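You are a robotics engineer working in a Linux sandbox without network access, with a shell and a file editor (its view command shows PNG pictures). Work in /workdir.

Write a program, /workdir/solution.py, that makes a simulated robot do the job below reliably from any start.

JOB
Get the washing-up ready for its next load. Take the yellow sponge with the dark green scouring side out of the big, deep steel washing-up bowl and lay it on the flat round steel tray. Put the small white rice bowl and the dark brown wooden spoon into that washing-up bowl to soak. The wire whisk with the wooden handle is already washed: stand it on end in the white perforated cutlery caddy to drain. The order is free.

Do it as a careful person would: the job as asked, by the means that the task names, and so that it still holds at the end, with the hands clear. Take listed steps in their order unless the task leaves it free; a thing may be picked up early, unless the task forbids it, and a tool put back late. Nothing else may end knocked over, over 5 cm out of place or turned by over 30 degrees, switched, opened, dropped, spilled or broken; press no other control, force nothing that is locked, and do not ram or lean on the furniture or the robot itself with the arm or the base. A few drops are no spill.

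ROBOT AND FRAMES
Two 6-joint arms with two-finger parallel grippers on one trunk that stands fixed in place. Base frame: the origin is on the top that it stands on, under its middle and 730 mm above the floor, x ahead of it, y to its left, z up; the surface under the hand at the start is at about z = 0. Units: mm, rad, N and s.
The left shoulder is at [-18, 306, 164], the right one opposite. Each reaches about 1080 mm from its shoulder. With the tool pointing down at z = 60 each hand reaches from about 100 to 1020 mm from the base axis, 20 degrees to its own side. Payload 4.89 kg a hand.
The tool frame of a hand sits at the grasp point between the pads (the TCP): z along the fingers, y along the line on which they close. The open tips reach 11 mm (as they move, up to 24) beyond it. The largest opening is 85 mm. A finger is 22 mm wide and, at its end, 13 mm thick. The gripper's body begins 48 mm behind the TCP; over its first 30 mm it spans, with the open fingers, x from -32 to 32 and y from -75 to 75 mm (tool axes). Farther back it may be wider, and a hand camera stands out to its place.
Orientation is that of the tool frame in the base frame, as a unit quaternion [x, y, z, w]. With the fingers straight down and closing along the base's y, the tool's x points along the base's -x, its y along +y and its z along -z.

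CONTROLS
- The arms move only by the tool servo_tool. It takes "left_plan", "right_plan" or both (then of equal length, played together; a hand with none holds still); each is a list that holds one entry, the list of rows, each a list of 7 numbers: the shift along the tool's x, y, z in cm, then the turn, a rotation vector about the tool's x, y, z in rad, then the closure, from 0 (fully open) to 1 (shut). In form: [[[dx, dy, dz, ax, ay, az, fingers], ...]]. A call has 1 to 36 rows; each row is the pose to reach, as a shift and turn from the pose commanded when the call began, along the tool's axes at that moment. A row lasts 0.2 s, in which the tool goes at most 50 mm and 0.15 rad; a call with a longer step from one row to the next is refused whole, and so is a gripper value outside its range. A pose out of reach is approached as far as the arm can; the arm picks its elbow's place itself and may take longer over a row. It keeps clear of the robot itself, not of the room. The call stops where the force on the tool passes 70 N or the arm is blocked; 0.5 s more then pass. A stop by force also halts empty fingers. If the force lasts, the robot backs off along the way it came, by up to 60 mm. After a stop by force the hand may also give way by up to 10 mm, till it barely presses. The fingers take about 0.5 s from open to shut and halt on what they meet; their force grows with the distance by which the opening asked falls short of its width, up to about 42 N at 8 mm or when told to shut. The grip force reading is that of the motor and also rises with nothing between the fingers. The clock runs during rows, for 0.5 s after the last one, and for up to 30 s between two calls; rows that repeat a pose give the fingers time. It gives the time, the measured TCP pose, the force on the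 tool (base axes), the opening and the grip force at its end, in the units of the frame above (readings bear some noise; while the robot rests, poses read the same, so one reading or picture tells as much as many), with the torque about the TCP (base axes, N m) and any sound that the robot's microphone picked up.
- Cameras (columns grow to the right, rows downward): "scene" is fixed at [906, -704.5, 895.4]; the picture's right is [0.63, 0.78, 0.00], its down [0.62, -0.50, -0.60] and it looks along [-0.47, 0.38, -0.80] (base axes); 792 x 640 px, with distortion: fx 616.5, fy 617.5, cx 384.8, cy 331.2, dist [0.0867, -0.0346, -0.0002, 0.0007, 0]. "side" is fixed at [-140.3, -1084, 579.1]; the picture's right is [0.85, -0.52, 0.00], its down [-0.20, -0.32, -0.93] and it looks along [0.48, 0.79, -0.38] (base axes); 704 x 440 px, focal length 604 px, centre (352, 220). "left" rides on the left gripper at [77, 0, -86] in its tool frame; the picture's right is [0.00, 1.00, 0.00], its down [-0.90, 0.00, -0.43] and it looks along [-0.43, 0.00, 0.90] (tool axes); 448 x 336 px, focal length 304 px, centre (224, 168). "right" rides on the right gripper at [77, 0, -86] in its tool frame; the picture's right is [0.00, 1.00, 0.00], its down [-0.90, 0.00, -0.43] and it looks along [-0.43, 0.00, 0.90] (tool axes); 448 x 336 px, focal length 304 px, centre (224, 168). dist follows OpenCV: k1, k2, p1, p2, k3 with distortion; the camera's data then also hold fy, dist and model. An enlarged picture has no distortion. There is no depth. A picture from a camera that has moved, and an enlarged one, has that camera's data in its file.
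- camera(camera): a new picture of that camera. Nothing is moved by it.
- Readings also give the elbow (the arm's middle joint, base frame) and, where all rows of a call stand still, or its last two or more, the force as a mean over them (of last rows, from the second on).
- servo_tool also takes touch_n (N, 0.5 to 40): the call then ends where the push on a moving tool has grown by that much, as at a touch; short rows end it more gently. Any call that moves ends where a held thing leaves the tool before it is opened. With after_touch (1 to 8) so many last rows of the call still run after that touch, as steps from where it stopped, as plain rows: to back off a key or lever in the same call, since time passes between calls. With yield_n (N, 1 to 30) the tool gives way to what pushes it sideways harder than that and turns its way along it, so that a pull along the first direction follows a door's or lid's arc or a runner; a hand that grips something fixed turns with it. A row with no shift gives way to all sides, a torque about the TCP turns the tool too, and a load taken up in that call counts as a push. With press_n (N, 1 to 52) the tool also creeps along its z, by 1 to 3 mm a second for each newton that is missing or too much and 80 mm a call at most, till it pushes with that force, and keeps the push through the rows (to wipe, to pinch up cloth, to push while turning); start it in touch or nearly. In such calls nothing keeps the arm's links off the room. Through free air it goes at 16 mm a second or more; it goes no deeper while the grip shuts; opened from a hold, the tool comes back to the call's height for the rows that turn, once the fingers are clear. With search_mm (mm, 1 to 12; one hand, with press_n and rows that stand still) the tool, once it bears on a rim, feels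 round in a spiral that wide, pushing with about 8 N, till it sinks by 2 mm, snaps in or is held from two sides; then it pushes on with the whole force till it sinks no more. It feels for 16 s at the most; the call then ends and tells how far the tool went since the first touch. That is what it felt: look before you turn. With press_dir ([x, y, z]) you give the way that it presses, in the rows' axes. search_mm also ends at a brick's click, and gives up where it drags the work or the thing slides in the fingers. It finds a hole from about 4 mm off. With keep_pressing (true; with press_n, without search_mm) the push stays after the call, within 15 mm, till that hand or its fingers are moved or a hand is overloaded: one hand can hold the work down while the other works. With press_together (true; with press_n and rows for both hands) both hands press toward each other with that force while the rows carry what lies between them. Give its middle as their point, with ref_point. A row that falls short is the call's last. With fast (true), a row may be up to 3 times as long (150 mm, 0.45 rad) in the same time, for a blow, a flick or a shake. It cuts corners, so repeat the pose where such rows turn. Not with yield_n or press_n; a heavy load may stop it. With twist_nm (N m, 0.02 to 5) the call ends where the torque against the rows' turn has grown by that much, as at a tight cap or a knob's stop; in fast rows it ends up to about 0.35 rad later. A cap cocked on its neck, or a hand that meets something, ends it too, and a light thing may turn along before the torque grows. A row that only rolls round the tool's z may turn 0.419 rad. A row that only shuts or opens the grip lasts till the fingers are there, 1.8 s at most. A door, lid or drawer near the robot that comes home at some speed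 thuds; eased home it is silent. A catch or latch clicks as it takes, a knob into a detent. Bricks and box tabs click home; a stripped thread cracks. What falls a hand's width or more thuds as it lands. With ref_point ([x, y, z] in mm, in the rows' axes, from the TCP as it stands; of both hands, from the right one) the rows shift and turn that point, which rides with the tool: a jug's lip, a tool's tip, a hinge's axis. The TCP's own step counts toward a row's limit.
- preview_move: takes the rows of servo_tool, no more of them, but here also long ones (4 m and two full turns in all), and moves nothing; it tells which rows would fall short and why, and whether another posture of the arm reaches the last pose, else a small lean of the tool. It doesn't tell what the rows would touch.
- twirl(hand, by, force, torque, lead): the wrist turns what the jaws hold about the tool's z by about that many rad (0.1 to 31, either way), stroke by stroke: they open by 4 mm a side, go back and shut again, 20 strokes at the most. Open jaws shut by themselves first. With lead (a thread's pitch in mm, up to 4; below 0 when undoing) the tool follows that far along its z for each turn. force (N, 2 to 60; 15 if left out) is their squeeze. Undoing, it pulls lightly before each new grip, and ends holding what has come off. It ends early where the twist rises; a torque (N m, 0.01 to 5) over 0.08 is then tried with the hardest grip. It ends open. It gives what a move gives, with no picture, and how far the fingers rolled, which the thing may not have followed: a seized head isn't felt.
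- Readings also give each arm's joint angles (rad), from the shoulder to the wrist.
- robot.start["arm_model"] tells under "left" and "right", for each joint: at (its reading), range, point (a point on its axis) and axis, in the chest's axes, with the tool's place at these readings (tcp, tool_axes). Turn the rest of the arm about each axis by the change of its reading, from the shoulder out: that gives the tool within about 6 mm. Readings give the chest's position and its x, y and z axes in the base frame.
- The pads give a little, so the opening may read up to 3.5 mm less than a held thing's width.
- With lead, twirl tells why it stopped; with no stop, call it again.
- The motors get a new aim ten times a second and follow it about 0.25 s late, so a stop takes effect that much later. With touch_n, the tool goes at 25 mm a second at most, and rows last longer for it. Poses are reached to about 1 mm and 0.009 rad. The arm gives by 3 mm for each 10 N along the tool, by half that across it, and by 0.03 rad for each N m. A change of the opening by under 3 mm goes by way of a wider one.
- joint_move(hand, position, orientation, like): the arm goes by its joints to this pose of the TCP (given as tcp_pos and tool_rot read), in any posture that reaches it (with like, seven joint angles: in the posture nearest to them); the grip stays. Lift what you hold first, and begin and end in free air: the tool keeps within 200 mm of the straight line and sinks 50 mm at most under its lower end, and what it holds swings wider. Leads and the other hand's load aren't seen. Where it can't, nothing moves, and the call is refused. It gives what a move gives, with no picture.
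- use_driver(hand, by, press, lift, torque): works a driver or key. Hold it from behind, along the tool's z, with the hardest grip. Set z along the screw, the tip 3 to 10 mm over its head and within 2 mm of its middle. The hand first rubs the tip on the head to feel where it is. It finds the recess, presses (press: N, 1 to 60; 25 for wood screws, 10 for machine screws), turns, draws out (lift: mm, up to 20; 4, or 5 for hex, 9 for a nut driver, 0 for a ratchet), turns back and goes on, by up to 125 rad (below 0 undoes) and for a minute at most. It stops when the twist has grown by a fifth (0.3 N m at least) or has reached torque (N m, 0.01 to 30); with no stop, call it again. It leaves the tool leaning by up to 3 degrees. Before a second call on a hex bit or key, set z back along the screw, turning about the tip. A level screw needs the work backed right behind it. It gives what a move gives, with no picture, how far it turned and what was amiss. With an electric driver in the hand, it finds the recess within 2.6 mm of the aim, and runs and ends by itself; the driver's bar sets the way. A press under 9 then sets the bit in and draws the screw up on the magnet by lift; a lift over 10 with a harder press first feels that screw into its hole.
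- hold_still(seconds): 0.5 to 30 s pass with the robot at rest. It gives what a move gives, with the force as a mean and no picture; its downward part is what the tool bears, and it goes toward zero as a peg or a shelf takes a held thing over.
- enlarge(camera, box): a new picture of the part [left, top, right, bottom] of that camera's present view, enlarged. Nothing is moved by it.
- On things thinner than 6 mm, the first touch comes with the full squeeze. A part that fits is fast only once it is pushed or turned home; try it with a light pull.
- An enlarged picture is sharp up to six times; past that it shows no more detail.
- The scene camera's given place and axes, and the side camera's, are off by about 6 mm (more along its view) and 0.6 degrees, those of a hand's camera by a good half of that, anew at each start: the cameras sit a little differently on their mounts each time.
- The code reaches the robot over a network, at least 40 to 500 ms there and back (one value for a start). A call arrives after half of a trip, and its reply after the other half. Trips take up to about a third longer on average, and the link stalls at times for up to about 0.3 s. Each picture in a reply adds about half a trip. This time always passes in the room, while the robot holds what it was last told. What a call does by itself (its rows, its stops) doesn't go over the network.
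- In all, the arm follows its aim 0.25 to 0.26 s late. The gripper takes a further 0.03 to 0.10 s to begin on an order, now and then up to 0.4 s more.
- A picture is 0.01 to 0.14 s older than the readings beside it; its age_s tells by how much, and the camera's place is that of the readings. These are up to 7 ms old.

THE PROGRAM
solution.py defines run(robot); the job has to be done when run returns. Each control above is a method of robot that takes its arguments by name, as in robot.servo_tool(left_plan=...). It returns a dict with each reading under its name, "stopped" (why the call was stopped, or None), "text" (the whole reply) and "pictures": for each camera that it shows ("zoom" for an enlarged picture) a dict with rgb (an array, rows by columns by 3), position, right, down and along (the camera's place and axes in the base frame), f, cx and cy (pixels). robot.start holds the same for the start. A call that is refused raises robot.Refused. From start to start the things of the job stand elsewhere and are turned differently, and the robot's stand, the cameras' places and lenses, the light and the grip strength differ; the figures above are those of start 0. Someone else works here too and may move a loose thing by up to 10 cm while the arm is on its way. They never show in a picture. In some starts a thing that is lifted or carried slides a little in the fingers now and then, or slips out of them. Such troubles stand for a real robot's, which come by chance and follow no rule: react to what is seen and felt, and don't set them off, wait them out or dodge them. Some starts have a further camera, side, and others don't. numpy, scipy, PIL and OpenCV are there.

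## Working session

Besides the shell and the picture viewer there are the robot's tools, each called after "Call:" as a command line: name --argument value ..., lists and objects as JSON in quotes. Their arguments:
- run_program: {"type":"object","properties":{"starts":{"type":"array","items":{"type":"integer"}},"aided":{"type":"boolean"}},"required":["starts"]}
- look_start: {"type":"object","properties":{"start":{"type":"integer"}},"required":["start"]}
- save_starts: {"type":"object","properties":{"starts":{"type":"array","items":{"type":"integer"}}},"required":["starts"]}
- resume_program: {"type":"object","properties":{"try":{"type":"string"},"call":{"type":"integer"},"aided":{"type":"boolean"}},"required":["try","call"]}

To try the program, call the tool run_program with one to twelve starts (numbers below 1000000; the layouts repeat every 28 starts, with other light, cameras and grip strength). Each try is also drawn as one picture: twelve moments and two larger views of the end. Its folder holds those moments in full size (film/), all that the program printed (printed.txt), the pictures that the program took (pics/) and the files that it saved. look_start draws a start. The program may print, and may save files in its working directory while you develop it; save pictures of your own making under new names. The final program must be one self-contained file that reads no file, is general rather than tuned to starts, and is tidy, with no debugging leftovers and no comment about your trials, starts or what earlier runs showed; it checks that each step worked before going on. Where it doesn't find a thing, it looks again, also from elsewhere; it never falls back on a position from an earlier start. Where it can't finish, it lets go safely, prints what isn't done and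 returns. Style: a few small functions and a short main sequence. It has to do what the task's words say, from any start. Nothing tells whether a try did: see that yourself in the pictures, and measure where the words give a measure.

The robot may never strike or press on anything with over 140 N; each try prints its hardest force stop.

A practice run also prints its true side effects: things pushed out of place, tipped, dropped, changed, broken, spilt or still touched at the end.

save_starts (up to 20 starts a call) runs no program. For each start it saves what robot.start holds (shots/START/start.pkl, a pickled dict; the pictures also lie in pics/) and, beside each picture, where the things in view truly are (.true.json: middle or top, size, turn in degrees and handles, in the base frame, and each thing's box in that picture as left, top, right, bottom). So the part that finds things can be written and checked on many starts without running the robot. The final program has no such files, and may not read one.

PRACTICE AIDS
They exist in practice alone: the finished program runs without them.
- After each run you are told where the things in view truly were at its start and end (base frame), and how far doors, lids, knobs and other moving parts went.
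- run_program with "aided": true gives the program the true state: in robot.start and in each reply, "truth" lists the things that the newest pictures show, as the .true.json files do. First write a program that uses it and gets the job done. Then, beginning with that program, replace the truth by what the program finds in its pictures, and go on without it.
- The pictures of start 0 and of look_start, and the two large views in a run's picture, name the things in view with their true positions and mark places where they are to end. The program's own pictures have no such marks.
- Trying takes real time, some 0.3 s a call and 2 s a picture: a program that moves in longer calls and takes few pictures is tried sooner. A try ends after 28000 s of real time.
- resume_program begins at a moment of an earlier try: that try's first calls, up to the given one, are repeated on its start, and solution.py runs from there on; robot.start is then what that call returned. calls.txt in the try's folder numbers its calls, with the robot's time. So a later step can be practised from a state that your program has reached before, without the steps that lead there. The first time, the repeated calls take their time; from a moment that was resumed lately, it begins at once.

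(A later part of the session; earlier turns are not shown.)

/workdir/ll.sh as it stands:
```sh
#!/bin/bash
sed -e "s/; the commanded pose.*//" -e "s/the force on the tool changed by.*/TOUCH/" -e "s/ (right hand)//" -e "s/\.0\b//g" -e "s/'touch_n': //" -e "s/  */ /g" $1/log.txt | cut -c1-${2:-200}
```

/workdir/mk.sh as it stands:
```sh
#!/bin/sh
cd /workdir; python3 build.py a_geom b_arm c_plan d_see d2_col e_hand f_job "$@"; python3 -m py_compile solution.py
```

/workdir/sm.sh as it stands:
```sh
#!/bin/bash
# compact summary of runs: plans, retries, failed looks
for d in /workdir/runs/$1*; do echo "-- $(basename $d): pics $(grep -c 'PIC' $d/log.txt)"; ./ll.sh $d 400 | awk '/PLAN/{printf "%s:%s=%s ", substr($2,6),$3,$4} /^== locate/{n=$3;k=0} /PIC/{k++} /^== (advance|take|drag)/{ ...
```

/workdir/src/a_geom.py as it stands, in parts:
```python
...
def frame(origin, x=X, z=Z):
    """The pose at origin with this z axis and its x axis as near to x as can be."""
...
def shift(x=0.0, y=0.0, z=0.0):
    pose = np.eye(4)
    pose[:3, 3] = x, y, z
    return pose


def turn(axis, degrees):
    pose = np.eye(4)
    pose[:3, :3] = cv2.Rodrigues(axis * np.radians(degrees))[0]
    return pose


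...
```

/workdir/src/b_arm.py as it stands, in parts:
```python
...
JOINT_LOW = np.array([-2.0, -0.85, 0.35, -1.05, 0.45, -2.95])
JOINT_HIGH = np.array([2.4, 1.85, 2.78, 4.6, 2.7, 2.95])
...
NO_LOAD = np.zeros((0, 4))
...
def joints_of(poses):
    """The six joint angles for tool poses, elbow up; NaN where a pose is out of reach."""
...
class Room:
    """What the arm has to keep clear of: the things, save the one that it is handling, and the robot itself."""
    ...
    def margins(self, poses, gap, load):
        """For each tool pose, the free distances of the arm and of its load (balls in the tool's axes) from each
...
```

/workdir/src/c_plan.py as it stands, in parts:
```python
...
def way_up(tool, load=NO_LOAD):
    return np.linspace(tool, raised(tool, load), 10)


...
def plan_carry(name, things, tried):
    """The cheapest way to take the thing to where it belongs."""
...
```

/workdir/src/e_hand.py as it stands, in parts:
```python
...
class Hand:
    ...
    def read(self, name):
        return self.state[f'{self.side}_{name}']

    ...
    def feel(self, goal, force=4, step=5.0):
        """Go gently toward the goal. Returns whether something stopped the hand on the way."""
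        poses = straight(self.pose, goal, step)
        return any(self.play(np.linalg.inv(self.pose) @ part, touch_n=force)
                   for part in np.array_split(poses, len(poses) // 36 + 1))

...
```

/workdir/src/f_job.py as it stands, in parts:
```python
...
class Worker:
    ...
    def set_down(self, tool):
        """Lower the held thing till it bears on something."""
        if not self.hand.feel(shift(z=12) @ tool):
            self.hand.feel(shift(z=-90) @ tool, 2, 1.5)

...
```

```bash
cd /workdir; for d in runs/019* runs/023*; do ./ll.sh $d 300 | awk '/^== take/{n=$3} /\{2\}/{ s=($0~/TOUCH/)?"T":(($0~/left the tool/)?"L":"none"); match($0,/row [0-9]+/); printf "%s:%s%s ", n, s, substr($0,RSTART+3,RLENGTH-3)} END{print ""}'; done
```

```text
sponge:none spoon:T 12 whisk:T 12 
sponge:none spoon:T 12 whisk:T 12 
sponge:none spoon:T 10 whisk:T 6 
sponge:none spoon:none whisk:T 8 
sponge:none spoon:T 3 whisk:T 12 
sponge:none whisk:T 11 
sponge:none whisk:T 9 
sponge:none whisk:T 7 
sponge:none spoon:L 9 whisk:T 13 
sponge:none whisk:T 14 
sponge:none spoon:T 12 whisk:T 10 
sponge:none spoon:T 4 whisk:T 10 
sponge:none spoon:T 10 whisk:T 15 
sponge:none spoon:T 13 whisk:T 11 
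sponge:none spoon:T 13 whisk:T 12 
sponge:none spoon:T 13 whisk:T 10 
```

```bash
cd /workdir; python3 - <<'E'
p='src/f_job.py'; s=open(p).read()
s=s.replace("self.hand.feel(shift(z=-90) @ tool, 2, 1.5)","self.hand.feel(shift(z=-90 if self.held == 'spoon' else -14) @ tool, 2, 1.5)")
open(p,'w').write(s)
E
./mk.sh shim_log; cat > res.py <<'E'
import sys,re
# reads a pasted nothing; summarises logs only
E
rm res.py; cat runs/026_start2/printed.txt | head; cat runs/026_start2/calls.txt | tail -3
```

```text
All done.
37 111.7 s servo_tool
38 112.0 s camera
39 115.2 s servo_tool
```

Call:
run_program --starts '[5,8,9,15,21,22]'

```text
start 5: the program ran to its end; ended at 533 s after 177 calls; force stops 0; side effects: none; picture: runs/027_start5/film.png
truly, at the start (base frame, mm): scouring sponge middle [645.0, -421.0, 41.0]; round steel tray top [585.0, -100.0, 3.0], turned -90.0 degrees; rice bowl middle [40.0, -192.0, 31.0], turned 89.0 degrees; steel washing bowl top [595.0, -427.0, 3.0], turned -90.0 degrees; wooden eating spoon middle [244.0, -141.0, 4.0], turned 112.0 degrees; wire egg whisk middle [404.0, -67.0, 9.0], turned 88.0 degrees; cutlery caddy top [291.0, -355.0, 2.0], turned -179.0 degrees; cutlery caddy middle [286.0, -355.0, 54.0], turned 180.0 degrees; round steel tray middle [585.0, -100.0, 20.0], turned -90.0 degrees; plastic cup middle [400.0, -650.0, 56.0], turned -90.0 degrees
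truly, at the end (base frame, mm): scouring sponge middle [601.0, -103.0, 24.0]; round steel tray top [585.0, -100.0, 3.0], turned -90.0 degrees; rice bowl middle [40.0, -192.0, 31.0], turned 89.0 degrees; steel washing bowl top [595.0, -427.0, 3.0], turned -90.0 degrees; wooden eating spoon middle [570.0, -418.0, 8.0], turned 105.0 degrees; wire egg whisk middle [290.0, -364.0, 92.0], turned -77.0 degrees; cutlery caddy top [291.0, -355.0, 2.0], turned -179.0 degrees
bowl: there is no room to move the bowl
bowl: there is no room to move the bowl
bowl: there is no room to move the bowl
bowl: there is no room to move the bowl
bowl: there is no room to move the bowl
bowl: there is no room to move the bowl
bowl: there is no room to move the bowl
bowl: there is no room to move the bowl
bowl: there is no room to move the bowl
bowl: there is no room to move the bowl
bowl: there is no room to move the bowl
bowl: there is no room to move the bowl
Not done: bowl

start 8: the program ran to its end; ended at 301 s after 117 calls; force stops 0; side effects: none; picture: runs/027_start8/film.png
truly, at the start (base frame, mm): scouring sponge middle [645.0, -421.0, 41.0]; round steel tray top [712.0, -62.0, 3.0], turned 84.0 degrees; rice bowl middle [130.0, -239.0, 31.0], turned 119.0 degrees; steel washing bowl top [595.0, -427.0, 3.0], turned -90.0 degrees; wooden eating spoon middle [349.0, -57.0, 4.0], turned -89.0 degrees; wire egg whisk middle [476.0, -42.0, 9.0], turned -117.0 degrees; cutlery caddy top [343.0, -236.0, 2.0], turned -111.0 degrees; steel washing bowl middle [595.0, -407.0, 69.0], turned -90.0 degrees; plastic cup middle [400.0, -650.0, 56.0], turned -90.0 degrees; lid middle [595.0, 355.0, 282.0], turned 90.0 degrees; cutlery caddy middle [341.0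, -241.0, 54.0], turned -112.0 degrees; measuring jug middle [500.0, 220.0, 73.0], turned 60.0 degrees
truly, at the end (base frame, mm): scouring sponge middle [723.0, -66.0, 24.0]; round steel tray top [709.0, -61.0, 3.0], turned 85.0 degrees; rice bowl middle [592.0, -419.0, 35.0], turned 138.0 degrees; steel washing bowl top [595.0, -427.0, 3.0], turned -90.0 degrees; wooden eating spoon middle [597.0, -377.0, 8.0], turned 179.0 degrees; wire egg whisk middle [336.0, -246.0, 92.0], turned -54.0 degrees; cutlery caddy top [343.0, -235.0, 2.0], turned -111.0 degrees; cutlery caddy middle [341.0, -240.0, 54.0], turned -112.0 degrees; lid middle [595.0, 355.0, 282.0], turned 90.0 degrees; steel washing bowl middle [595.0, -407.0, 69.0], turned -90.0 degrees
All done.

start 9: the program ran to its end; ended at 245 s after 100 calls; force stops 0; side effects: none; picture: runs/027_start9/film.png
truly, at the start (base frame, mm): scouring sponge middle [645.0, -421.0, 41.0]; round steel tray top [585.0, -100.0, 3.0], turned -90.0 degrees; rice bowl middle [144.0, -167.0, 31.0], turned -39.0 degrees; steel washing bowl top [595.0, -427.0, 3.0], turned -90.0 degrees; wooden eating spoon middle [300.0, -130.0, 4.0], turned -90.0 degrees; wire egg whisk middle [289.0, 24.0, 9.0], turned 179.0 degrees; cutlery caddy top [288.0, -349.0, 2.0], turned 105.0 degrees; lid middle [595.0, 355.0, 282.0], turned 90.0 degrees; cutlery caddy middle [287.0, -344.0, 54.0], turned 104.0 degrees; measuring jug middle [500.0, 220.0, 73.0], turned 60.0 degrees; round steel tray middle [585.0, -100.0, 20.0], turned -90.0 degrees; plastic cup middle [400.0, -650.0, 56.0], turned -90.0 degrees
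truly, at the end (base frame, mm): scouring sponge middle [596.0, -104.0, 24.0]; round steel tray top [583.0, -100.0, 3.0], turned -90.0 degrees; rice bowl middle [603.0, -425.0, 35.0], turned 31.0 degrees; steel washing bowl top [595.0, -427.0, 3.0], turned -90.0 degrees; wooden eating spoon middle [585.0, -381.0, 8.0], turned -151.0 degrees; wire egg whisk middle [285.0, -357.0, 92.0], turned -38.0 degrees; cutlery caddy top [291.0, -355.0, 2.0], turned 106.0 degrees; spray bottle trigger middle [198.0, 542.0, 225.0], turned to -0.0 degrees (shut 0.0, open 20.0); cutlery caddy middle [290.0, -350.0, 54.0], turned 105.0 degrees; lid middle [595.0, 355.0, 282.0], turned 90.0 degrees; spray bottle middle [230.0, 560.0, 135.0], turned 30.0 degrees; steel washing bowl middle [595.0, -407.0, 69.0], turned -90.0 degrees; plastic cup middle [400.0, -650.0, 56.0], turned -90.0 degrees
truly, parts that move: spray bottle trigger turns from 0 (shut) to 20 (open) degrees: -0 at the start, -0 to -0 on the way, -0 at the end
All done.

start 15: the program ran to its end; ended at 323 s after 130 calls; force stops 0; side effects: none; picture: runs/027_start15/film.png
truly, at the start (base frame, mm): scouring sponge middle [645.0, -471.0, 41.0]; round steel tray top [585.0, -150.0, 3.0], turned -90.0 degrees; rice bowl middle [159.0, -141.0, 31.0], turned -121.0 degrees; steel washing bowl top [595.0, -477.0, 3.0], turned -90.0 degrees; wooden eating spoon middle [313.0, -163.0, 4.0], turned 77.0 degrees; wire egg whisk middle [388.0, -196.0, 9.0], turned -90.0 degrees; cutlery caddy top [318.0, -353.0, 2.0], turned -91.0 degrees; plastic cup middle [400.0, -700.0, 56.0], turned -90.0 degrees; lid middle [595.0, 305.0, 282.0], turned 90.0 degrees; chopping board middle [516.0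, -943.0, 160.0], turned 0.0 degrees; measuring jug middle [500.0, 170.0, 73.0], turned 60.0 degrees; chopping board middle [525.0, -943.0, 160.0], turned 0.0 degrees; steel washing bowl middle [595.0, -457.0, 69.0], turned -90.0 degrees; round steel tray middle [585.0, -150.0, 20.0], turned -90.0 degrees
truly, at the end (base frame, mm): scouring sponge middle [598.0, -158.0, 24.0]; round steel tray top [585.0, -150.0, 3.0], turned -90.0 degrees; rice bowl middle [606.0, -453.0, 35.0], turned 77.0 degrees; steel washing bowl top [595.0, -477.0, 3.0], turned -90.0 degrees; wooden eating spoon middle [567.0, -459.0, 8.0], turned 90.0 degrees; wire egg whisk middle [312.0, -361.0, 92.0], turned 74.0 degrees; cutlery caddy top [318.0, -353.0, 2.0], turned -91.0 degrees; spray bottle trigger middle [198.0, 492.0, 225.0], turned to -0.0 degrees (shut 0.0, open 20.0); cutlery caddy middle [318.0, -358.0, 54.0], turned -92.0 degrees; spray bottle middle [230.0, 510.0, 135.0], turned 30.0 degrees; lid middle [595.0, 305.0, 282.0], turned 90.0 degrees; steel washing bowl middle [595.0, -457.0, 69.0], turned -90.0 degrees
truly, parts that move: spray bottle trigger turns from 0 (shut) to 20 (open) degrees: -0 at the start, -0 to -0 on the way, -0 at the end
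spoon: stopped in row 9 (right hand): the held thing left the tool; the commanded pose is now the measured one
All done.

start 21: the program ran to its end; ended at 320 s after 116 calls; force stops 0; side effects: none; picture: runs/027_start21/film.png
truly, at the start (base frame, mm): scouring sponge middle [645.0, -421.0, 41.0]; round steel tray top [557.0, -66.0, 3.0], turned -91.0 degrees; rice bowl middle [173.0, -192.0, 31.0], turned -132.0 degrees; steel washing bowl top [595.0, -427.0, 3.0], turned -90.0 degrees; wooden eating spoon middle [333.0, -225.0, 4.0], turned -94.0 degrees; wire egg whisk middle [184.0, -52.0, 9.0], turned 178.0 degrees; cutlery caddy top [291.0, -496.0, 2.0], turned 141.0 degrees; plastic cup middle [400.0, -650.0, 56.0], turned -90.0 degrees; cutlery caddy middle [287.0, -493.0, 54.0], turned 140.0 degrees; round steel tray middle [557.0, -66.0, 20.0], turned -91.0 degrees; lid middle [595.0, 355.0, 282.0], turned 90.0 degrees; measuring jug middle [500.0, 220.0, 73.0], turned 60.0 degrees
truly, at the end (base frame, mm): scouring sponge middle [566.0, -66.0, 24.0]; round steel tray top [557.0, -66.0, 3.0], turned -91.0 degrees; rice bowl middle [589.0, -422.0, 35.0], turned -73.0 degrees; steel washing bowl top [595.0, -427.0, 3.0], turned -90.0 degrees; wooden eating spoon middle [598.0, -380.0, 8.0], turned 179.0 degrees; wire egg whisk middle [285.0, -505.0, 92.0], turned -79.0 degrees; cutlery caddy top [291.0, -496.0, 2.0], turned 141.0 degrees; spray bottle trigger middle [198.0, 542.0, 225.0], turned to -0.0 degrees (shut 0.0, open 20.0); cutlery caddy middle [287.0, -493.0, 54.0], turned 140.0 degrees; plastic cup middle [400.0, -650.0, 56.0], turned -90.0 degrees; lid middle [595.0, 355.0, 282.0], turned 90.0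 degrees; spray bottle middle [230.0, 560.0, 135.0], turned 30.0 degrees; steel washing bowl middle [595.0, -407.0, 69.0], turned -90.0 degrees
truly, parts that move: spray bottle trigger turns from 0 (shut) to 20 (open) degrees: -0 at the start, -0 to -0 on the way, -0 at the end
All done.

start 22: the program ran to its end; ended at 397 s after 147 calls; force stops 0; side effects: none; picture: runs/027_start22/film.png
truly, at the start (base frame, mm): scouring sponge middle [645.0, -421.0, 41.0]; round steel tray top [585.0, -100.0, 3.0], turned -90.0 degrees; rice bowl middle [-5.0, -169.0, 31.0], turned 127.0 degrees; steel washing bowl top [595.0, -427.0, 3.0], turned -90.0 degrees; wooden eating spoon middle [229.0, -296.0, 4.0], turned -85.0 degrees; wire egg whisk middle [375.0, -120.0, 9.0], turned -71.0 degrees; cutlery caddy top [359.0, -324.0, 2.0], turned 122.0 degrees; lid middle [595.0, 355.0, 282.0], turned 90.0 degrees; cutlery caddy middle [356.0, -320.0, 54.0], turned 121.0 degrees; measuring jug middle [500.0, 220.0, 73.0], turned 60.0 degrees; plastic cup middle [400.0, -650.0, 56.0], turned -90.0 degrees; round steel tray middle [585.0, -100.0, 20.0], turned -90.0 degrees; steel washing bowl middle [595.0, -407.0, 69.0], turned -90.0 degrees
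truly, at the end (base frame, mm): scouring sponge middle [598.0, -108.0, 24.0]; round steel tray top [585.0, -100.0, 3.0], turned -90.0 degrees; rice bowl middle [604.0, -424.0, 35.0], turned -59.0 degrees; steel washing bowl top [595.0, -427.0, 3.0], turned -90.0 degrees; wooden eating spoon middle [576.0, -386.0, 8.0], turned -135.0 degrees; wire egg whisk middle [359.0, -328.0, 92.0], turned -16.0 degrees; cutlery caddy top [359.0, -324.0, 2.0], turned 122.0 degrees; cutlery caddy middle [356.0, -319.0, 54.0], turned 121.0 degrees; lid middle [595.0, 355.0, 282.0], turned 90.0 degrees; steel washing bowl middle [595.0, -407.0, 69.0], turned -90.0 degrees; plastic cup middle [400.0, -650.0, 56.0], turned -90.0 degrees
spoon: the fingers missed the spoon
whisk: stopped in row 7 (right hand): the held thing left the tool; the commanded pose is now the measured one
All done.
```

```bash
cd /workdir; ./sm.sh 027; export OMP_NUM_THREADS=1 OPENBLAS_NUM_THREADS=1; cat > bplan.py <<'E'
from plantest import *
import json
def known(run,k=-1):
    return {n:np.array(v) for n,v in json.loads(open(f'runs/{run}/looks.jsonl').readlines()[k])['things'].items()}
if __name__=='__main__':
  t=known('027_start5'); print({k:v[:3,3].round().tolist() for k,v in t.items()})
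  o=Room(t,'bowl'); names=['table','fore','mast1']+list(o.things)+['base','sh','up','m1','m2','m3']
  for a in range(0,360,15):
    r=[]
    for lean in (2,10,22,35):
        for spin in (0,180):
            tool=t['bowl']@turn(Z, a) @ shift(61, 0, 47) @ turn(Y, lean) @ frame(np.zeros(3), Y, -Z) @ turn(Z, spin)@ shift(z=-12)
            m=o.margins(way_up(tool),36,NO_LOAD).min(axis=0); j=joints_of(way_up(tool))
            bad=np.nonzero(~((j>JOINT_LOW)&(j<JOINT_HIGH)).all(axis=0))[0]
            r.append(f'j{bad.tolist()}' if m.min()==-99 else f'{names[m.argmin()][:5]}{m.min():.0f}')
    print(a,r)
E
python3 bplan.py
```

```text
-- 027_start15: pics 31
carry:sponge=15 carry:spoon=48 !(stopped in row 9: the held thing left the too) carry:spoon=45 carry:bowl=42 drag:whisk=46 carry:whisk=60 
-- 027_start21: pics 28
carry:sponge=13 carry:spoon=45 carry:bowl=42 drag:whisk=17 carry:whisk=48 
-- 027_start22: pics 41
carry:sponge=16 carry:spoon=67 !(the fingers missed the spoon) carry:spoon=72 carry:bowl=42 carry:whisk=74 [whisk looks 11] !(stopped in row 7: the held thing left the too) carry:whisk=106 
-- 027_start5: pics 53
carry:sponge=14 carry:spoon=43 carry:bowl=inf !(there is no room to move the bowl) carry:bowl=inf !(there is no room to move the bowl) carry:bowl=inf !(there is no room to move the bowl) carry:bowl=inf !(there is no room to move the bowl) drag:whisk=69 drag:whisk=52 [whisk looks 3] carry:whisk=36 carry:bowl=inf !(there is no room to move the bowl) carry:bowl=inf !(there is no room to move the bowl) carry:bowl=inf !(there is no room to move the bowl) carry:bowl=inf !(there is no room to move the bowl) carry:bowl=inf !(there is no room to move the bowl) carry:bowl=inf !(there is no room to move the bowl) carry:bowl=inf !(there is no room to move the bowl) carry:bowl=inf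 !(there is no room to move the bowl) 
-- 027_start8: pics 28
carry:sponge=17 carry:spoon=44 carry:bowl=38 drag:whisk=23 carry:whisk=63 
-- 027_start9: pics 25
carry:sponge=14 carry:spoon=44 carry:bowl=43 carry:whisk=61 
{'basin': [598.0, -408.0, 0.0], 'tray': [582.0, -100.0, 0.0], 'caddy': [296.0, -358.0, 0.0], 'bowl': [44.0, -192.0, 0.0], 'jug': [492.0, 208.0, 0.0], 'cup': [386.0, -667.0, 0.0], 'sponge': [602.0, -104.0, 17.0], 'spoon': [592.0, -501.0, 83.0], 'whisk': [294.0, -356.0, 0.0]}
0 ['up6', 'up6', 'up20', 'up20', 'sh23', 'sh23', 'sh23', 'sh23']
15 ['up16', 'up16', 'up35', 'up35', 'sh48', 'sh48', 'table44', 'stand42']
30 ['up25', 'up25', 'm242', 'up50', 'm235', 'table57', 'm231', 'table44']
45 ['up34', 'up34', 'm237', 'm260', 'm221', 'm246', 'm24', 'm234']
60 ['up41', 'up41', 'm239', 'm239', 'm221', 'm235', 'm2-1', 'm214']
75 ['m218', 'm218', 'm211', 'm211', 'm20', 'm20', 'm2-10', 'm2-10']
90 ['m212', 'm212', 'm25', 'm25', 'm2-9', 'm2-9', 'm2-27', 'm2-27']
105 ['m215', 'm215', 'm28', 'm28', 'm3-14', 'm3-14', 'm3-46', 'm3-46']
120 ['m227', 'm227', 'm221', 'm221', 'm3-23', 'm3-23', 'm3-69', 'm3-69']
135 ['up36', 'up36', 'm241', 'm237', 'm33', 'm33', 'm3-21', 'm3-21']
150 ['up28', 'up28', 'up49', 'm339', 'm339', 'm324', 'm336', 'm211']
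165 ['up18', 'j[5]', 'up33', 'up33', 'table46', 'm340', 'table14', 'table14']
180 ['up8', 'up8', 'up14', 'j[5]', 'up29', 'j[5]', 'table5', 'table5']
195 ['up-3', 'up-3', 'up-6', 'up-6', 'up-4', 'j[5]', 'up8', 'j[5]']
210 ['j[1, 2]', 'j[1, 2]', 'j[1, 2]', 'j[1, 2]', 'j[1, 2]', 'j[1, 2]', 'j[2]', 'j[2, 5]']
225 ['j[1, 2]', 'j[1, 2]', 'j[1, 2]', 'j[1, 2]', 'j[1, 2]', 'j[1, 2]', 'j[1, 2]', 'j[1, 2]']
240 ['j[1, 2]', 'j[1, 2]', 'j[1, 2]', 'j[1, 2]', 'j[0, 1, 2, 3, 4, 5]', 'j[0, 1, 2, 3, 4, 5]', 'j[0, 1, 2, 3, 4, 5]', 'j[0, 1, 2, 3, 4, 5]']
255 ['j[1, 2]', 'j[1, 2]', 'j[0, 1, 2, 3, 4, 5]', 'j[0, 1, 2, 3, 4, 5]', 'j[0, 1, 2, 3, 4, 5]', 'j[0, 1, 2, 3, 4, 5]', 'j[0, 1, 2, 3, 4, 5]', 'j[0, 1, 2, 3, 4, 5]']
270 ['j[1, 2]', 'j[1, 2]', 'j[0, 1, 2, 3, 4, 5]', 'j[0, 1, 2, 3, 4, 5]', 'j[0, 1, 2, 3, 4, 5]', 'j[0, 1, 2, 3, 4, 5]', 'j[0, 1, 2, 3, 4, 5]', 'j[0, 1, 2, 3, 4, 5]']
285 ['j[1, 2]', 'j[1, 2]', 'j[0, 1, 2, 3, 4, 5]', 'j[0, 1, 2, 3, 4, 5]', 'j[0, 1, 2, 3, 4, 5]', 'j[0, 1, 2, 3, 4, 5]', 'j[0, 1, 2, 3, 4, 5]', 'j[0, 1, 2, 3, 4, 5]']
300 ['j[1, 2, 5]', 'j[1, 2]', 'j[1]', 'j[1]', 'j[0, 1, 2, 3, 4, 5]', 'j[0, 1, 2, 3, 4, 5]', 'j[0, 1, 2, 3, 4, 5]', 'j[0, 1, 2, 3, 4, 5]']
315 ['j[1, 2]', 'j[1, 2]', 'j[1, 2]', 'j[1, 2]', 'j[1]', 'j[1]', 'j[1, 2]', 'j[1, 2]']
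330 ['j[1, 2]', 'j[1, 2]', 'j[1, 2]', 'j[1, 2]', 'j[1]', 'j[1]', 'j[1]', 'j[1]']
345 ['j[1]', 'j[1]', 'up6', 'sh-11', 'sh-2', 'sh-11', 'sh-10', 'sh-10']
```

```bash
cd /workdir; export OMP_NUM_THREADS=1 OPENBLAS_NUM_THREADS=1; python3 - <<'E'
from bplan import *
t=known('027_start5'); print(plan_carry('bowl',t,[]).cost)
p=t['spoon']; t['spoon']=frame(np.r_[p[:2,3],6],Z,p[:3,2]*(1,1,0)); print(plan_carry('bowl',t,[]).cost)
E
./ll.sh runs/027_start22 150 | awk '/advance whisk 0/{p=1} p' | grep -v "see \(basin\|tray\|caddy\)" | sed 's/F \[[^]]*\]//' | head -90
```

```text
inf
48.496870868742455
== advance whisk 0
== locate caddy
 264.9 11 [343.9, -353.3, 259.6]  gap 85.1 0.1 
 PIC 24 [ 354. -325. 370.] mount [ 3 -3 -7]
== locate whisk
 268.9 10 [379.1, -505.3, 216]  gap 85.1 0 
 PIC 25 [ 386. -502. 331.] mount [ 3 -3 -7]
 see whisk 0 
 273.1 10 [348.8, -356.9, 221.1]  gap 85.1 0 
 PIC 26 [ 358. -328. 332.] mount [ 4 -3 -6]
 see whisk 0 
 277.6 11 [400.7, -527.4, 191.9]  gap 85.1 0 
 PIC 27 [ 385. -538. 306.] mount [ 4 -3 -6]
 see whisk 0 
 281.2 7 [366.2, -474.1, 215.5]  gap 85.1 0 
 PIC 28 [ 372. -469. 330.] mount [ 4 -3 -6]
 see whisk 0 
 284.8 6 [394, -543.2, 227.6]  gap 85.1 0.1 
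 PIC 29 [ 413. -519. 338.] mount [ 4 -3 -6]
 see whisk 0 
 288.9 9 [339.2, -563.8, 294.2]  gap 85.1 0.1 
 PIC 30 [ 323. -574. 408.] mount [ 4 -3 -6]
 see whisk 0 
 294 14 [287.8, -510.1, 340.4]  gap 85.1 0.1 
 PIC 31 [ 287. -479. 451.] mount [ 4 -3 -6]
 see whisk 0 
 298.9 14 [453, -256.2, 339.3]  gap 85.1 0 
 PIC 32 [ 405. -231. 441.] mount [ 4 -3 -6]
 see whisk 0 
 304.9 17 [486.9, -713.2, 338.7]  gap 85.1 0.1 
 PIC 33 [ 486. -682. 449.] mount [ 4 -3 -6]
 see whisk 0 
 309.6 12 [698.5, -506.2, 337.1]  gap 85.1 0 
 PIC 34 [ 687. -477. 448.] mount [ 4 -3 -6]
 see whisk 0 
 315 17 [300.6, -307, 337.9]  gap 85.1 0 
 PIC 35 [ 288. -278. 448.] mount [ 4 -3 -6]
 see whisk 63.9 [359, -75, 8] yaw -71
 PLAN plan_carry whisk 74 ([16, 0, 107], (24, 0), 22, 'tilt', 38, [354, -314, 110]) 0.2s
== take whisk
 320.6 11 [376, -137.8, 194]  gap 23.7 0.1 
 326.1 23 {4} [382.2, -135.1, 78.4]  gap 23.7 0.1 
== confirm whisk
 PIC 36 [ 378. -129. 193.] mount [ 4 -3 -6]
 see whisk 19.2 [360, -76, 8] yaw -71
 329.6 10 {4} [380.4, -134.7, 33.5]  gap 23.7 0 
 332.2 13 {3} [380.3, -134.7, 25.7]  gap 23.7 0 stopped in row 9: TOUCH
 333.5 2 [380.1, -134.6, 26.5]  gap 23.7 0.1 
 335.1 3 [380.6, -135.3, 26.5]  gap 5.8 32.8 
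== confirm whisk
 PIC 37 [ 377. -129. 142.] mount [ 4 -3 -6]
 see whisk 18.2 [357, -74, 8] yaw -70
 338.1 10 [380.6, -135.4, 130.8]  gap 0 28.6 stopped in row 7: the held thing left the tool
!! RETRY in take stopped in row 7: the held thing left the tool
!! RETRY in advance stopped in row 7: the held thing left the tool
== recover
 339.5 3 [380.7, -135.4, 130.4]  gap 0 27.9 
 341.2 3 [380.7, -135.4, 130.4]  gap 24 0.1 
 343 5 [380.9, -135.4, 192.3]  gap 24 0.1 
== advance whisk 1
== locate whisk
 345.3 5 [368.4, -105.5, 227.8]  gap 85.4 0 
 PIC 38 [357. -77. 338.] mount [ 4 -3 -6]
 see whisk 54.3 [359, -80, 9] yaw -71
 PLAN plan_carry whisk 106 ([16, 0, 107], (24, 0), 55, 'tilt', 38, [354, -314, 110]) 0.2s
== take whisk
 349.3 5 [379.7, -138.3, 191.4]  gap 24.5 0.1 
 354.7 23 {4} [378.4, -141.7, 81]  gap 24.5 0.1 
== confirm whisk
 PIC 39 [ 375. -136. 196.] mount [ 4 -3 -6]
 see whisk 16.6 [358, -79, 8] yaw -71
 358.2 10 {4} [378.9, -138.6, 32.6]  gap 24.5 0 
 360.9 12 {3} [378.9, -137.9, 25.6]  gap 24.5 0.1 stopped in row 9: TOUCH
 362.1 2 [378.9, -137.9, 25.6]  gap 24.5 0 
 363.8 3 [379, -137.9, 26.8]  gap 6 33.4 
== confirm whisk
 PIC 40 [ 376. -132. 142.] mount [ 4 -3 -6]
 see whisk 14.1 [356, -75, 9] yaw -71
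 367.4 10 [379.4, -138.8, 195.1]  gap 6 33.2 
== put
 372.4 21 [352.8, -313.8, 278]  gap 6 33.3 
 378.7 27 {4} [354.7, -313.8, 145.8]  gap 6 33.3 
 380.5 5 {4} [354.5, -315, 121.6]  gap 6 33 
 383.2 18 {2} [354.1, -315, 111.2]  gap 6 33.2 stopped in row 9: TOUCH
 384.8 3 [354, -315, 111.2]  gap 23.9 0.2 
 386.9 6 [336.2, -284.5, 138]  gap 23.9 0 
 388.5 4 [336.8, -283.5, 196.7]  gap 23.9 0.1 
== locate whisk
 393.4 20 [345.5, -353.8, 262.3]  gap 85 0 
 PIC 41 [ 355. -325. 373.] mount [ 4 -3 -6]
```

```bash
cd /workdir; ./ll.sh runs/027_start22 150 | awk '/advance spoon 0/{p=1} p' | grep -v "see \(basin\|tray\|caddy\)" | head -45; echo ......; ./ll.sh runs/027_start5 150 | awk '/drag whisk/{p=1} p' | grep -v "see \(basin\|tray\|caddy\|bowl\)"  | head -60
```

```text
== advance spoon 0
== locate basin
 100.8 12 [575.3, -387.5, 339.7] F [0.3, 0, -0.3] gap 84.7 0.1 
 PIC 12 [ 595. -412. 450.] mount [ 4 -3 -6]
== locate spoon
 105.8 15 [210.6, -270.9, 211.6] F [0.4, -0.6, -0.1] gap 84.7 0 
 PIC 13 [ 230. -297. 322.] mount [ 4 -3 -6]
 see spoon 12.2 [230, -296, 3] yaw -85
 see whisk 7.1 [362, -79, 9] yaw -70
 PLAN plan_carry spoon 67 ([22, 0, 88], (28, 0), 25, 'tilt', 24, [573, -392, 70]) 1.1s
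== take spoon
 113.7 19 [221.8, -276.7, 203.6] F [-0.4, 0.4, -0.5] gap 28.1 0.1 
 118.4 19 [228.9, -287.3, 193.2] F [0.6, -0.1, 0.2] gap 28.1 0 
 123.8 23 {4} [230.6, -286.7, 80.7] F [0, 0.3, 0] gap 28.1 0.2 
== confirm spoon
 PIC 14 [ 221. -183. 128.] mount [ 4 -3 -6]
 see spoon 5 [228, -294, 3] yaw -85
 127.5 10 {4} [228.4, -286.1, 33] F [0.2, 0, 0.4] gap 28.1 0.2 
 130.1 12 {3} [227.1, -285.5, 25.9] F [-0.3, -0.3, -0.4] gap 28.1 0 stopped in row 9: TOUCH
 131.3 2 [227.1, -285.4, 27] F [0.9, 0.1, 1] gap 28.1 0.1 
 133 3 [227.1, -285.4, 27] F [-0.6, 0.3, -0.1] gap 0 27.5 
!! RETRY in take the fingers missed the spoon
!! RETRY in advance the fingers missed the spoon
== recover
 134.6 3 [227, -285.4, 27] F [-0.1, 1, -0.3] gap 28.2 0 
 137.4 10 [226.3, -285.9, 193.6] F [0.7, -0.9, -0.5] gap 28.2 0 
== advance spoon 1
== locate basin
 142.1 17 [569, -425.3, 339.1] F [-0.1, -0.7, 0.5] gap 85.1 0 
 PIC 15 [ 596. -411. 450.] mount [ 3 -3 -7]
== locate spoon
 149.3 23 [254.4, -310.5, 209.8] F [0.1, -0.6, -0.3] gap 85.1 0 
 PIC 16 [ 225. -295. 320.] mount [ 4 -3 -6]
 see spoon 10.2 [177, -301, 3] yaw -93
 PLAN plan_carry spoon 72 ([22, 0, 68], (28, 0), 29, 'tilt', 24, [590, -372, 78]) 1.2s
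== take spoon
 156.9 17 [179.6, -274, 193.5] F [0.1, 0.1, 0.4] gap 28.1 0.1 
 162.4 23 {4} [178.6, -270.8, 81.2] F [-0.2, -0.9, -0.5] gap 28.1 0.1 
== confirm spoon
 PIC 17 [ 182. -167. 128.] mount [ 4 -3 -6]
 see spoon 2.5 [179, -301, 3] yaw -92
 165.9 10 {4} [179.4, -272.6, 33.6] F [-0.3, -0.1, -0.3] gap 28.1 0 
 168.6 12 {3} [180.6, -272.9, 26.2] F [0.5, 0.7, 1] gap 28.1 0 stopped in row 9: TOUCH
 169.9 2 [180.8, -273.2, 27.1] F [1.1, 0.2, 0.5] gap 28.1 0.1 
 171.5 3 [180.7, -273.2, 27.1] F [-0.7, -0.2, -0.4] gap 9.9 34.8 
......
 PLAN plan_drag whisk 69 ([13, -2, 12], (54, 32), 59, 'tilt', 16, [344, -144, 22]) 2.6s
== drag whisk
 249.8 22 [396.9, -119.5, 202] F [0.1, 0.1, 0] gap 54.4 0.1 
 254.7 21 [398.3, -142.9, 192.8] F [0.4, -0.1, -0.2] gap 54.4 0 
 260.1 24 {4} [399.5, -144.6, 77] F [1.1, 0.4, -0.1] gap 54.4 0 
== confirm whisk
 PIC 27 [ 434. -108. 181.] mount [-1 3 -6]
 see whisk 19.8 [402, -113, 8] yaw 89
 263.3 10 {4} [399.2, -143.7, 30.2] F [-0.2, 0, 0.4] gap 54.4 0.1 
 265.9 12 {3} [399.7, -144.6, 22.5] F [-0.4, -0.2, 0.2] gap 54.4 0.1 stopped in row 10: TOUCH
 267 2 [399.6, -144, 25.8] F [0.4, 0.1, 0.7] gap 54.4 0.1 
 268.5 3 [399.6, -143.9, 25.8] F [0.7, 0.1, 1.2] gap 32.3 0 
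 269.4 1 {4} [399.6, -144, 27.8] F [-0.3, 0, -0.1] gap 32.3 0.1 
 272.4 12 {6} [343.7, -144.7, 27.4] F [-0.2, 0.4, -0.2] gap 32.3 0 
== recover
 273.9 3 [343.6, -144.7, 27.3] F [0.8, 0.2, 0.4] gap 54.7 0 
 276.6 10 [343.9, -144.8, 193.4] F [-0.1, -0.1, -0.6] gap 54.7 0.1 
== advance whisk 1
== locate caddy
 280.9 17 [314.6, -380.7, 259] F [0, 0, -0.3] gap 85.2 0 
 PIC 28 [ 294. -356. 370.] mount [-1 3 -6]
== locate whisk
 285 11 [378.1, -118.7, 226.8] F [0.6, -0.4, -0.9] gap 85.2 0.1 
 PIC 29 [ 348. -114. 338.] mount [-1 3 -6]
 see whisk 0 
 289 11 [321, -370.9, 221.2] F [-0.7, 0.2, -0.1] gap 85.2 0.1 
 PIC 30 [ 293. -355. 332.] mount [-1 3 -6]
 see whisk 0 
 293.5 12 [437.2, -109.8, 225.2] F [-0.1, -0.2, -0.4] gap 85.2 0.1 
 PIC 31 [ 407. -116. 336.] mount [-1 3 -6]
 see whisk 58.5 [397, -105, 8] yaw 52
 PLAN plan_drag whisk 52 ([16, 0, 15], (34, 12), 15, 'tilt', 0, [372, -143, 24]) 2.9s
== drag whisk
 301.1 11 [379.6, -128.6, 192.9] F [0.1, -0.5, 0.6] gap 34.1 0.1 
 306.4 23 {4} [381.9, -126.7, 79.4] F [1.3, -0.2, -0.3] gap 34.1 0.1 
== confirm whisk
 PIC 32 [ 335. -189. 165.] mount [-1 3 -6]
 see whisk 47.1 [397, -105, 8] yaw 52
 309.5 10 {4} [378.6, -126.9, 32.8] F [0.5, -0.2, 0.1] gap 34.1 0 
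 312.3 13 {3} [378.5, -127.4, 23.3] F [-0.1, 0.1, -0.4] gap 34.1 0 stopped in row 11: TOUCH
 313.4 2 [378.5, -127.3, 25.3] F [-0.2, -1, 0.4] gap 34.1 0.1 
 314.9 3 [378.4, -127.3, 25] F [0.7, -0.4, 0] gap 17.5 17.2 
 315.8 1 {4} [378.3, -127.6, 27.2] F [-0.4, -0.4, -0.7] gap 17.5 17.5 
 317.7 6 {6} [370.6, -144.5, 27] F [0.6, 0.1, -0.2] gap 17.5 17.6 
== recover
 319.2 3 [370.5, -144.4, 26.9] F [-1, -1.1, -0.4] gap 34.2 0 
 321.8 10 [371.3, -144, 192.7] F [0.3, -0.3, 0] gap 34.2 0.1 
== advance whisk 2
== locate caddy
 324.7 9 [293.7, -323.3, 260.7] F [0.6, 0.4, 0.7] gap 85.4 0 
 PIC 33 [ 295. -357. 372.] mount [-1 3 -6]
== locate whisk
 328.6 11 [359.6, -85.7, 227.4] F [0.8, 0.3, 0.5] gap 85.4 0.3 
 PIC 34 [ 373. -118. 338.] mount [-1 3 -6]
 see whisk 47.6 [371, -117, 8] yaw 92
 PLAN plan_carry whisk 36 ([15, 0, 108], (24, 0), 3, 'tilt', 45, [292, -348, 111]) 0.2s
== take whisk
 332.7 8 [368.4, -52, 189.1] F [1.2, -0.6, -0.3] gap 23.3 0.2 
 338 23 {4} [368.8, -51.5, 77.7] F [0.2, 0.4, -1.3] gap 23.3 0 
== confirm whisk
```

```bash
cd /workdir; ./ll.sh runs/027_start22 150 | grep -B4 "see whisk [1-9]" | grep "PIC\|see whisk\|==" | head -24; cat lk.py; ls runs/027_start22 runs/027_start22/pics | head -20
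```

```text
 see whisk 40.9 [364, -80, 9] yaw -71
 see whisk 36.9 [365, -79, 9] yaw -71
== locate tray
 PIC 8 [ 588. -108. 412.] mount [ 4 -3 -6]
 see whisk 34.5 [363, -81, 9] yaw -71
 PIC 13 [ 230. -297. 322.] mount [ 4 -3 -6]
 see whisk 7.1 [362, -79, 9] yaw -70
== locate basin
 PIC 20 [ 595. -408. 450.] mount [ 3 -3 -7]
 see whisk 1.3 [446, -467, 8] yaw 119
 PIC 35 [ 288. -278. 448.] mount [ 4 -3 -6]
 see whisk 63.9 [359, -75, 8] yaw -71
== confirm whisk
 PIC 36 [ 378. -129. 193.] mount [ 4 -3 -6]
 see whisk 19.2 [360, -76, 8] yaw -71
== confirm whisk
 PIC 37 [ 377. -129. 142.] mount [ 4 -3 -6]
 see whisk 18.2 [357, -74, 8] yaw -70
== advance whisk 1
== locate whisk
 PIC 38 [357. -77. 338.] mount [ 4 -3 -6]
 see whisk 54.3 [359, -80, 9] yaw -71
== confirm whisk
 PIC 39 [ 375. -136. 196.] mount [ 4 -3 -6]
"""Offline helpers for unaided runs built with shim_log.  usage: lk.py RUN:PIC[:name] ..."""
import sys,glob,json,os,time,numpy as np,cv2
from PIL import Image
from dev import load
exec(''.join(open(f'/workdir/src/{f}.py').read() for f in ('a_geom','b_arm','c_plan','d_see','d2_col','e_hand','f_job')))
def rundir(r): return r if os.path.isdir(r) else glob.glob('/workdir/runs/'+r.replace('s','_start'))[0]
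def look(run,n):
    d=rundir(run); L=[json.loads(l) for l in open(d+'/looks.jsonl')][n-1]
    if 'call' in L: f=d+'/pics/%03d_right.png'%L['call']
    else: f=[x for x in sorted(glob.glob(d+'/pics/*_right.png')) if '/000_' not in x][n-1]
    pic=load(f); return pic,View(pic,np.array(L['mount']),L['gap']),{k:np.array(v) for k,v in L['things'].items()}
def draw(im,v,name,T,col=(255,0,0)):
    if name not in WAYS_TO_LIE:
        r,z={'bowl':(67,60),'basin':(160,137),'tray':(147,40),'caddy':(45,106),'jug':(59,144),'cup':(48,114)}[name]
        for p in v.project(placed(T,circle(r,60,z)))[0]:
            if np.abs(p).max()<2000: cv2.circle(im,tuple(p.round().astype(int).tolist()),0,col,-1)
        return
    B=coloured_part(name); px,s=v.project(placed(T,B[:,:3])); m=np.zeros(im.shape[:2],np.uint8)
    for p,r in zip(px,s*B[:,3]):
        if np.abs(p).max()<2000 and r<200: cv2.circle(m,tuple((p*16).round().astype(int).tolist()),int(r*16),1,-1,shift=4)
    cv2.drawContours(im,cv2.findContours(m,cv2.RETR_EXTERNAL,cv2.CHAIN_APPROX_NONE)[0],-1,col,1)
def sheet(ims,cols,out='/tmp/m.png'):
    h,w=ims[0].shape[:2]; rows=-(-len(ims)//cols); S=np.zeros((rows*h,cols*w,3),np.uint8)
    for i,m in enumerate(ims): S[i//cols*h:(i//cols+1)*h,i%cols*w:(i%cols+1)*w]=m if m.ndim==3 else m[...,None]
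    Image.fromarray(S).save(out)
def tag(im,t,y=12): cv2.putText(im,t,(2,y),0,.42,(255,0,255),1); return im
if __name__=='__main__':
    ims=[]
    for a in sys.argv[1:]:
        run,n,*name=a.split(':'); pic,v,things=look(run,int(n)); im=pic['rgb'].copy(); ims.append(tag(im,a))
        if name:
            name=name[0]; T,s=find(v,name,things); tag(im,'%.2f'%s,26)
            mm=np.dstack([sum(colour_masks(v,name))*50]*3).astype(np.uint8) if name not in RIMS else pic['rgb'].copy(); mm[~v.open]=(0,0,80)
            if name in things: draw(mm,v,name,things[name],(0,255,0))
            if T is not None: draw(mm,v,name,T)
            ims.append(mm)
    sheet(ims,min(4,len(ims)))
runs/027_start22:
calls.txt
film
film.png
log.txt
looks.jsonl
pics
printed.txt
solution.py

runs/027_start22/pics:
000_left.json
000_left.png
000_right.json
000_right.png
000_scene.json
000_scene.png
000_side.json
000_side.png
004_right.json
```

```bash
cd /workdir; export OMP_NUM_THREADS=1 OPENBLAS_NUM_THREADS=1; python3 lk.py 027s22:20:whisk 027s5:29:whisk
```

```text
(no output)
```

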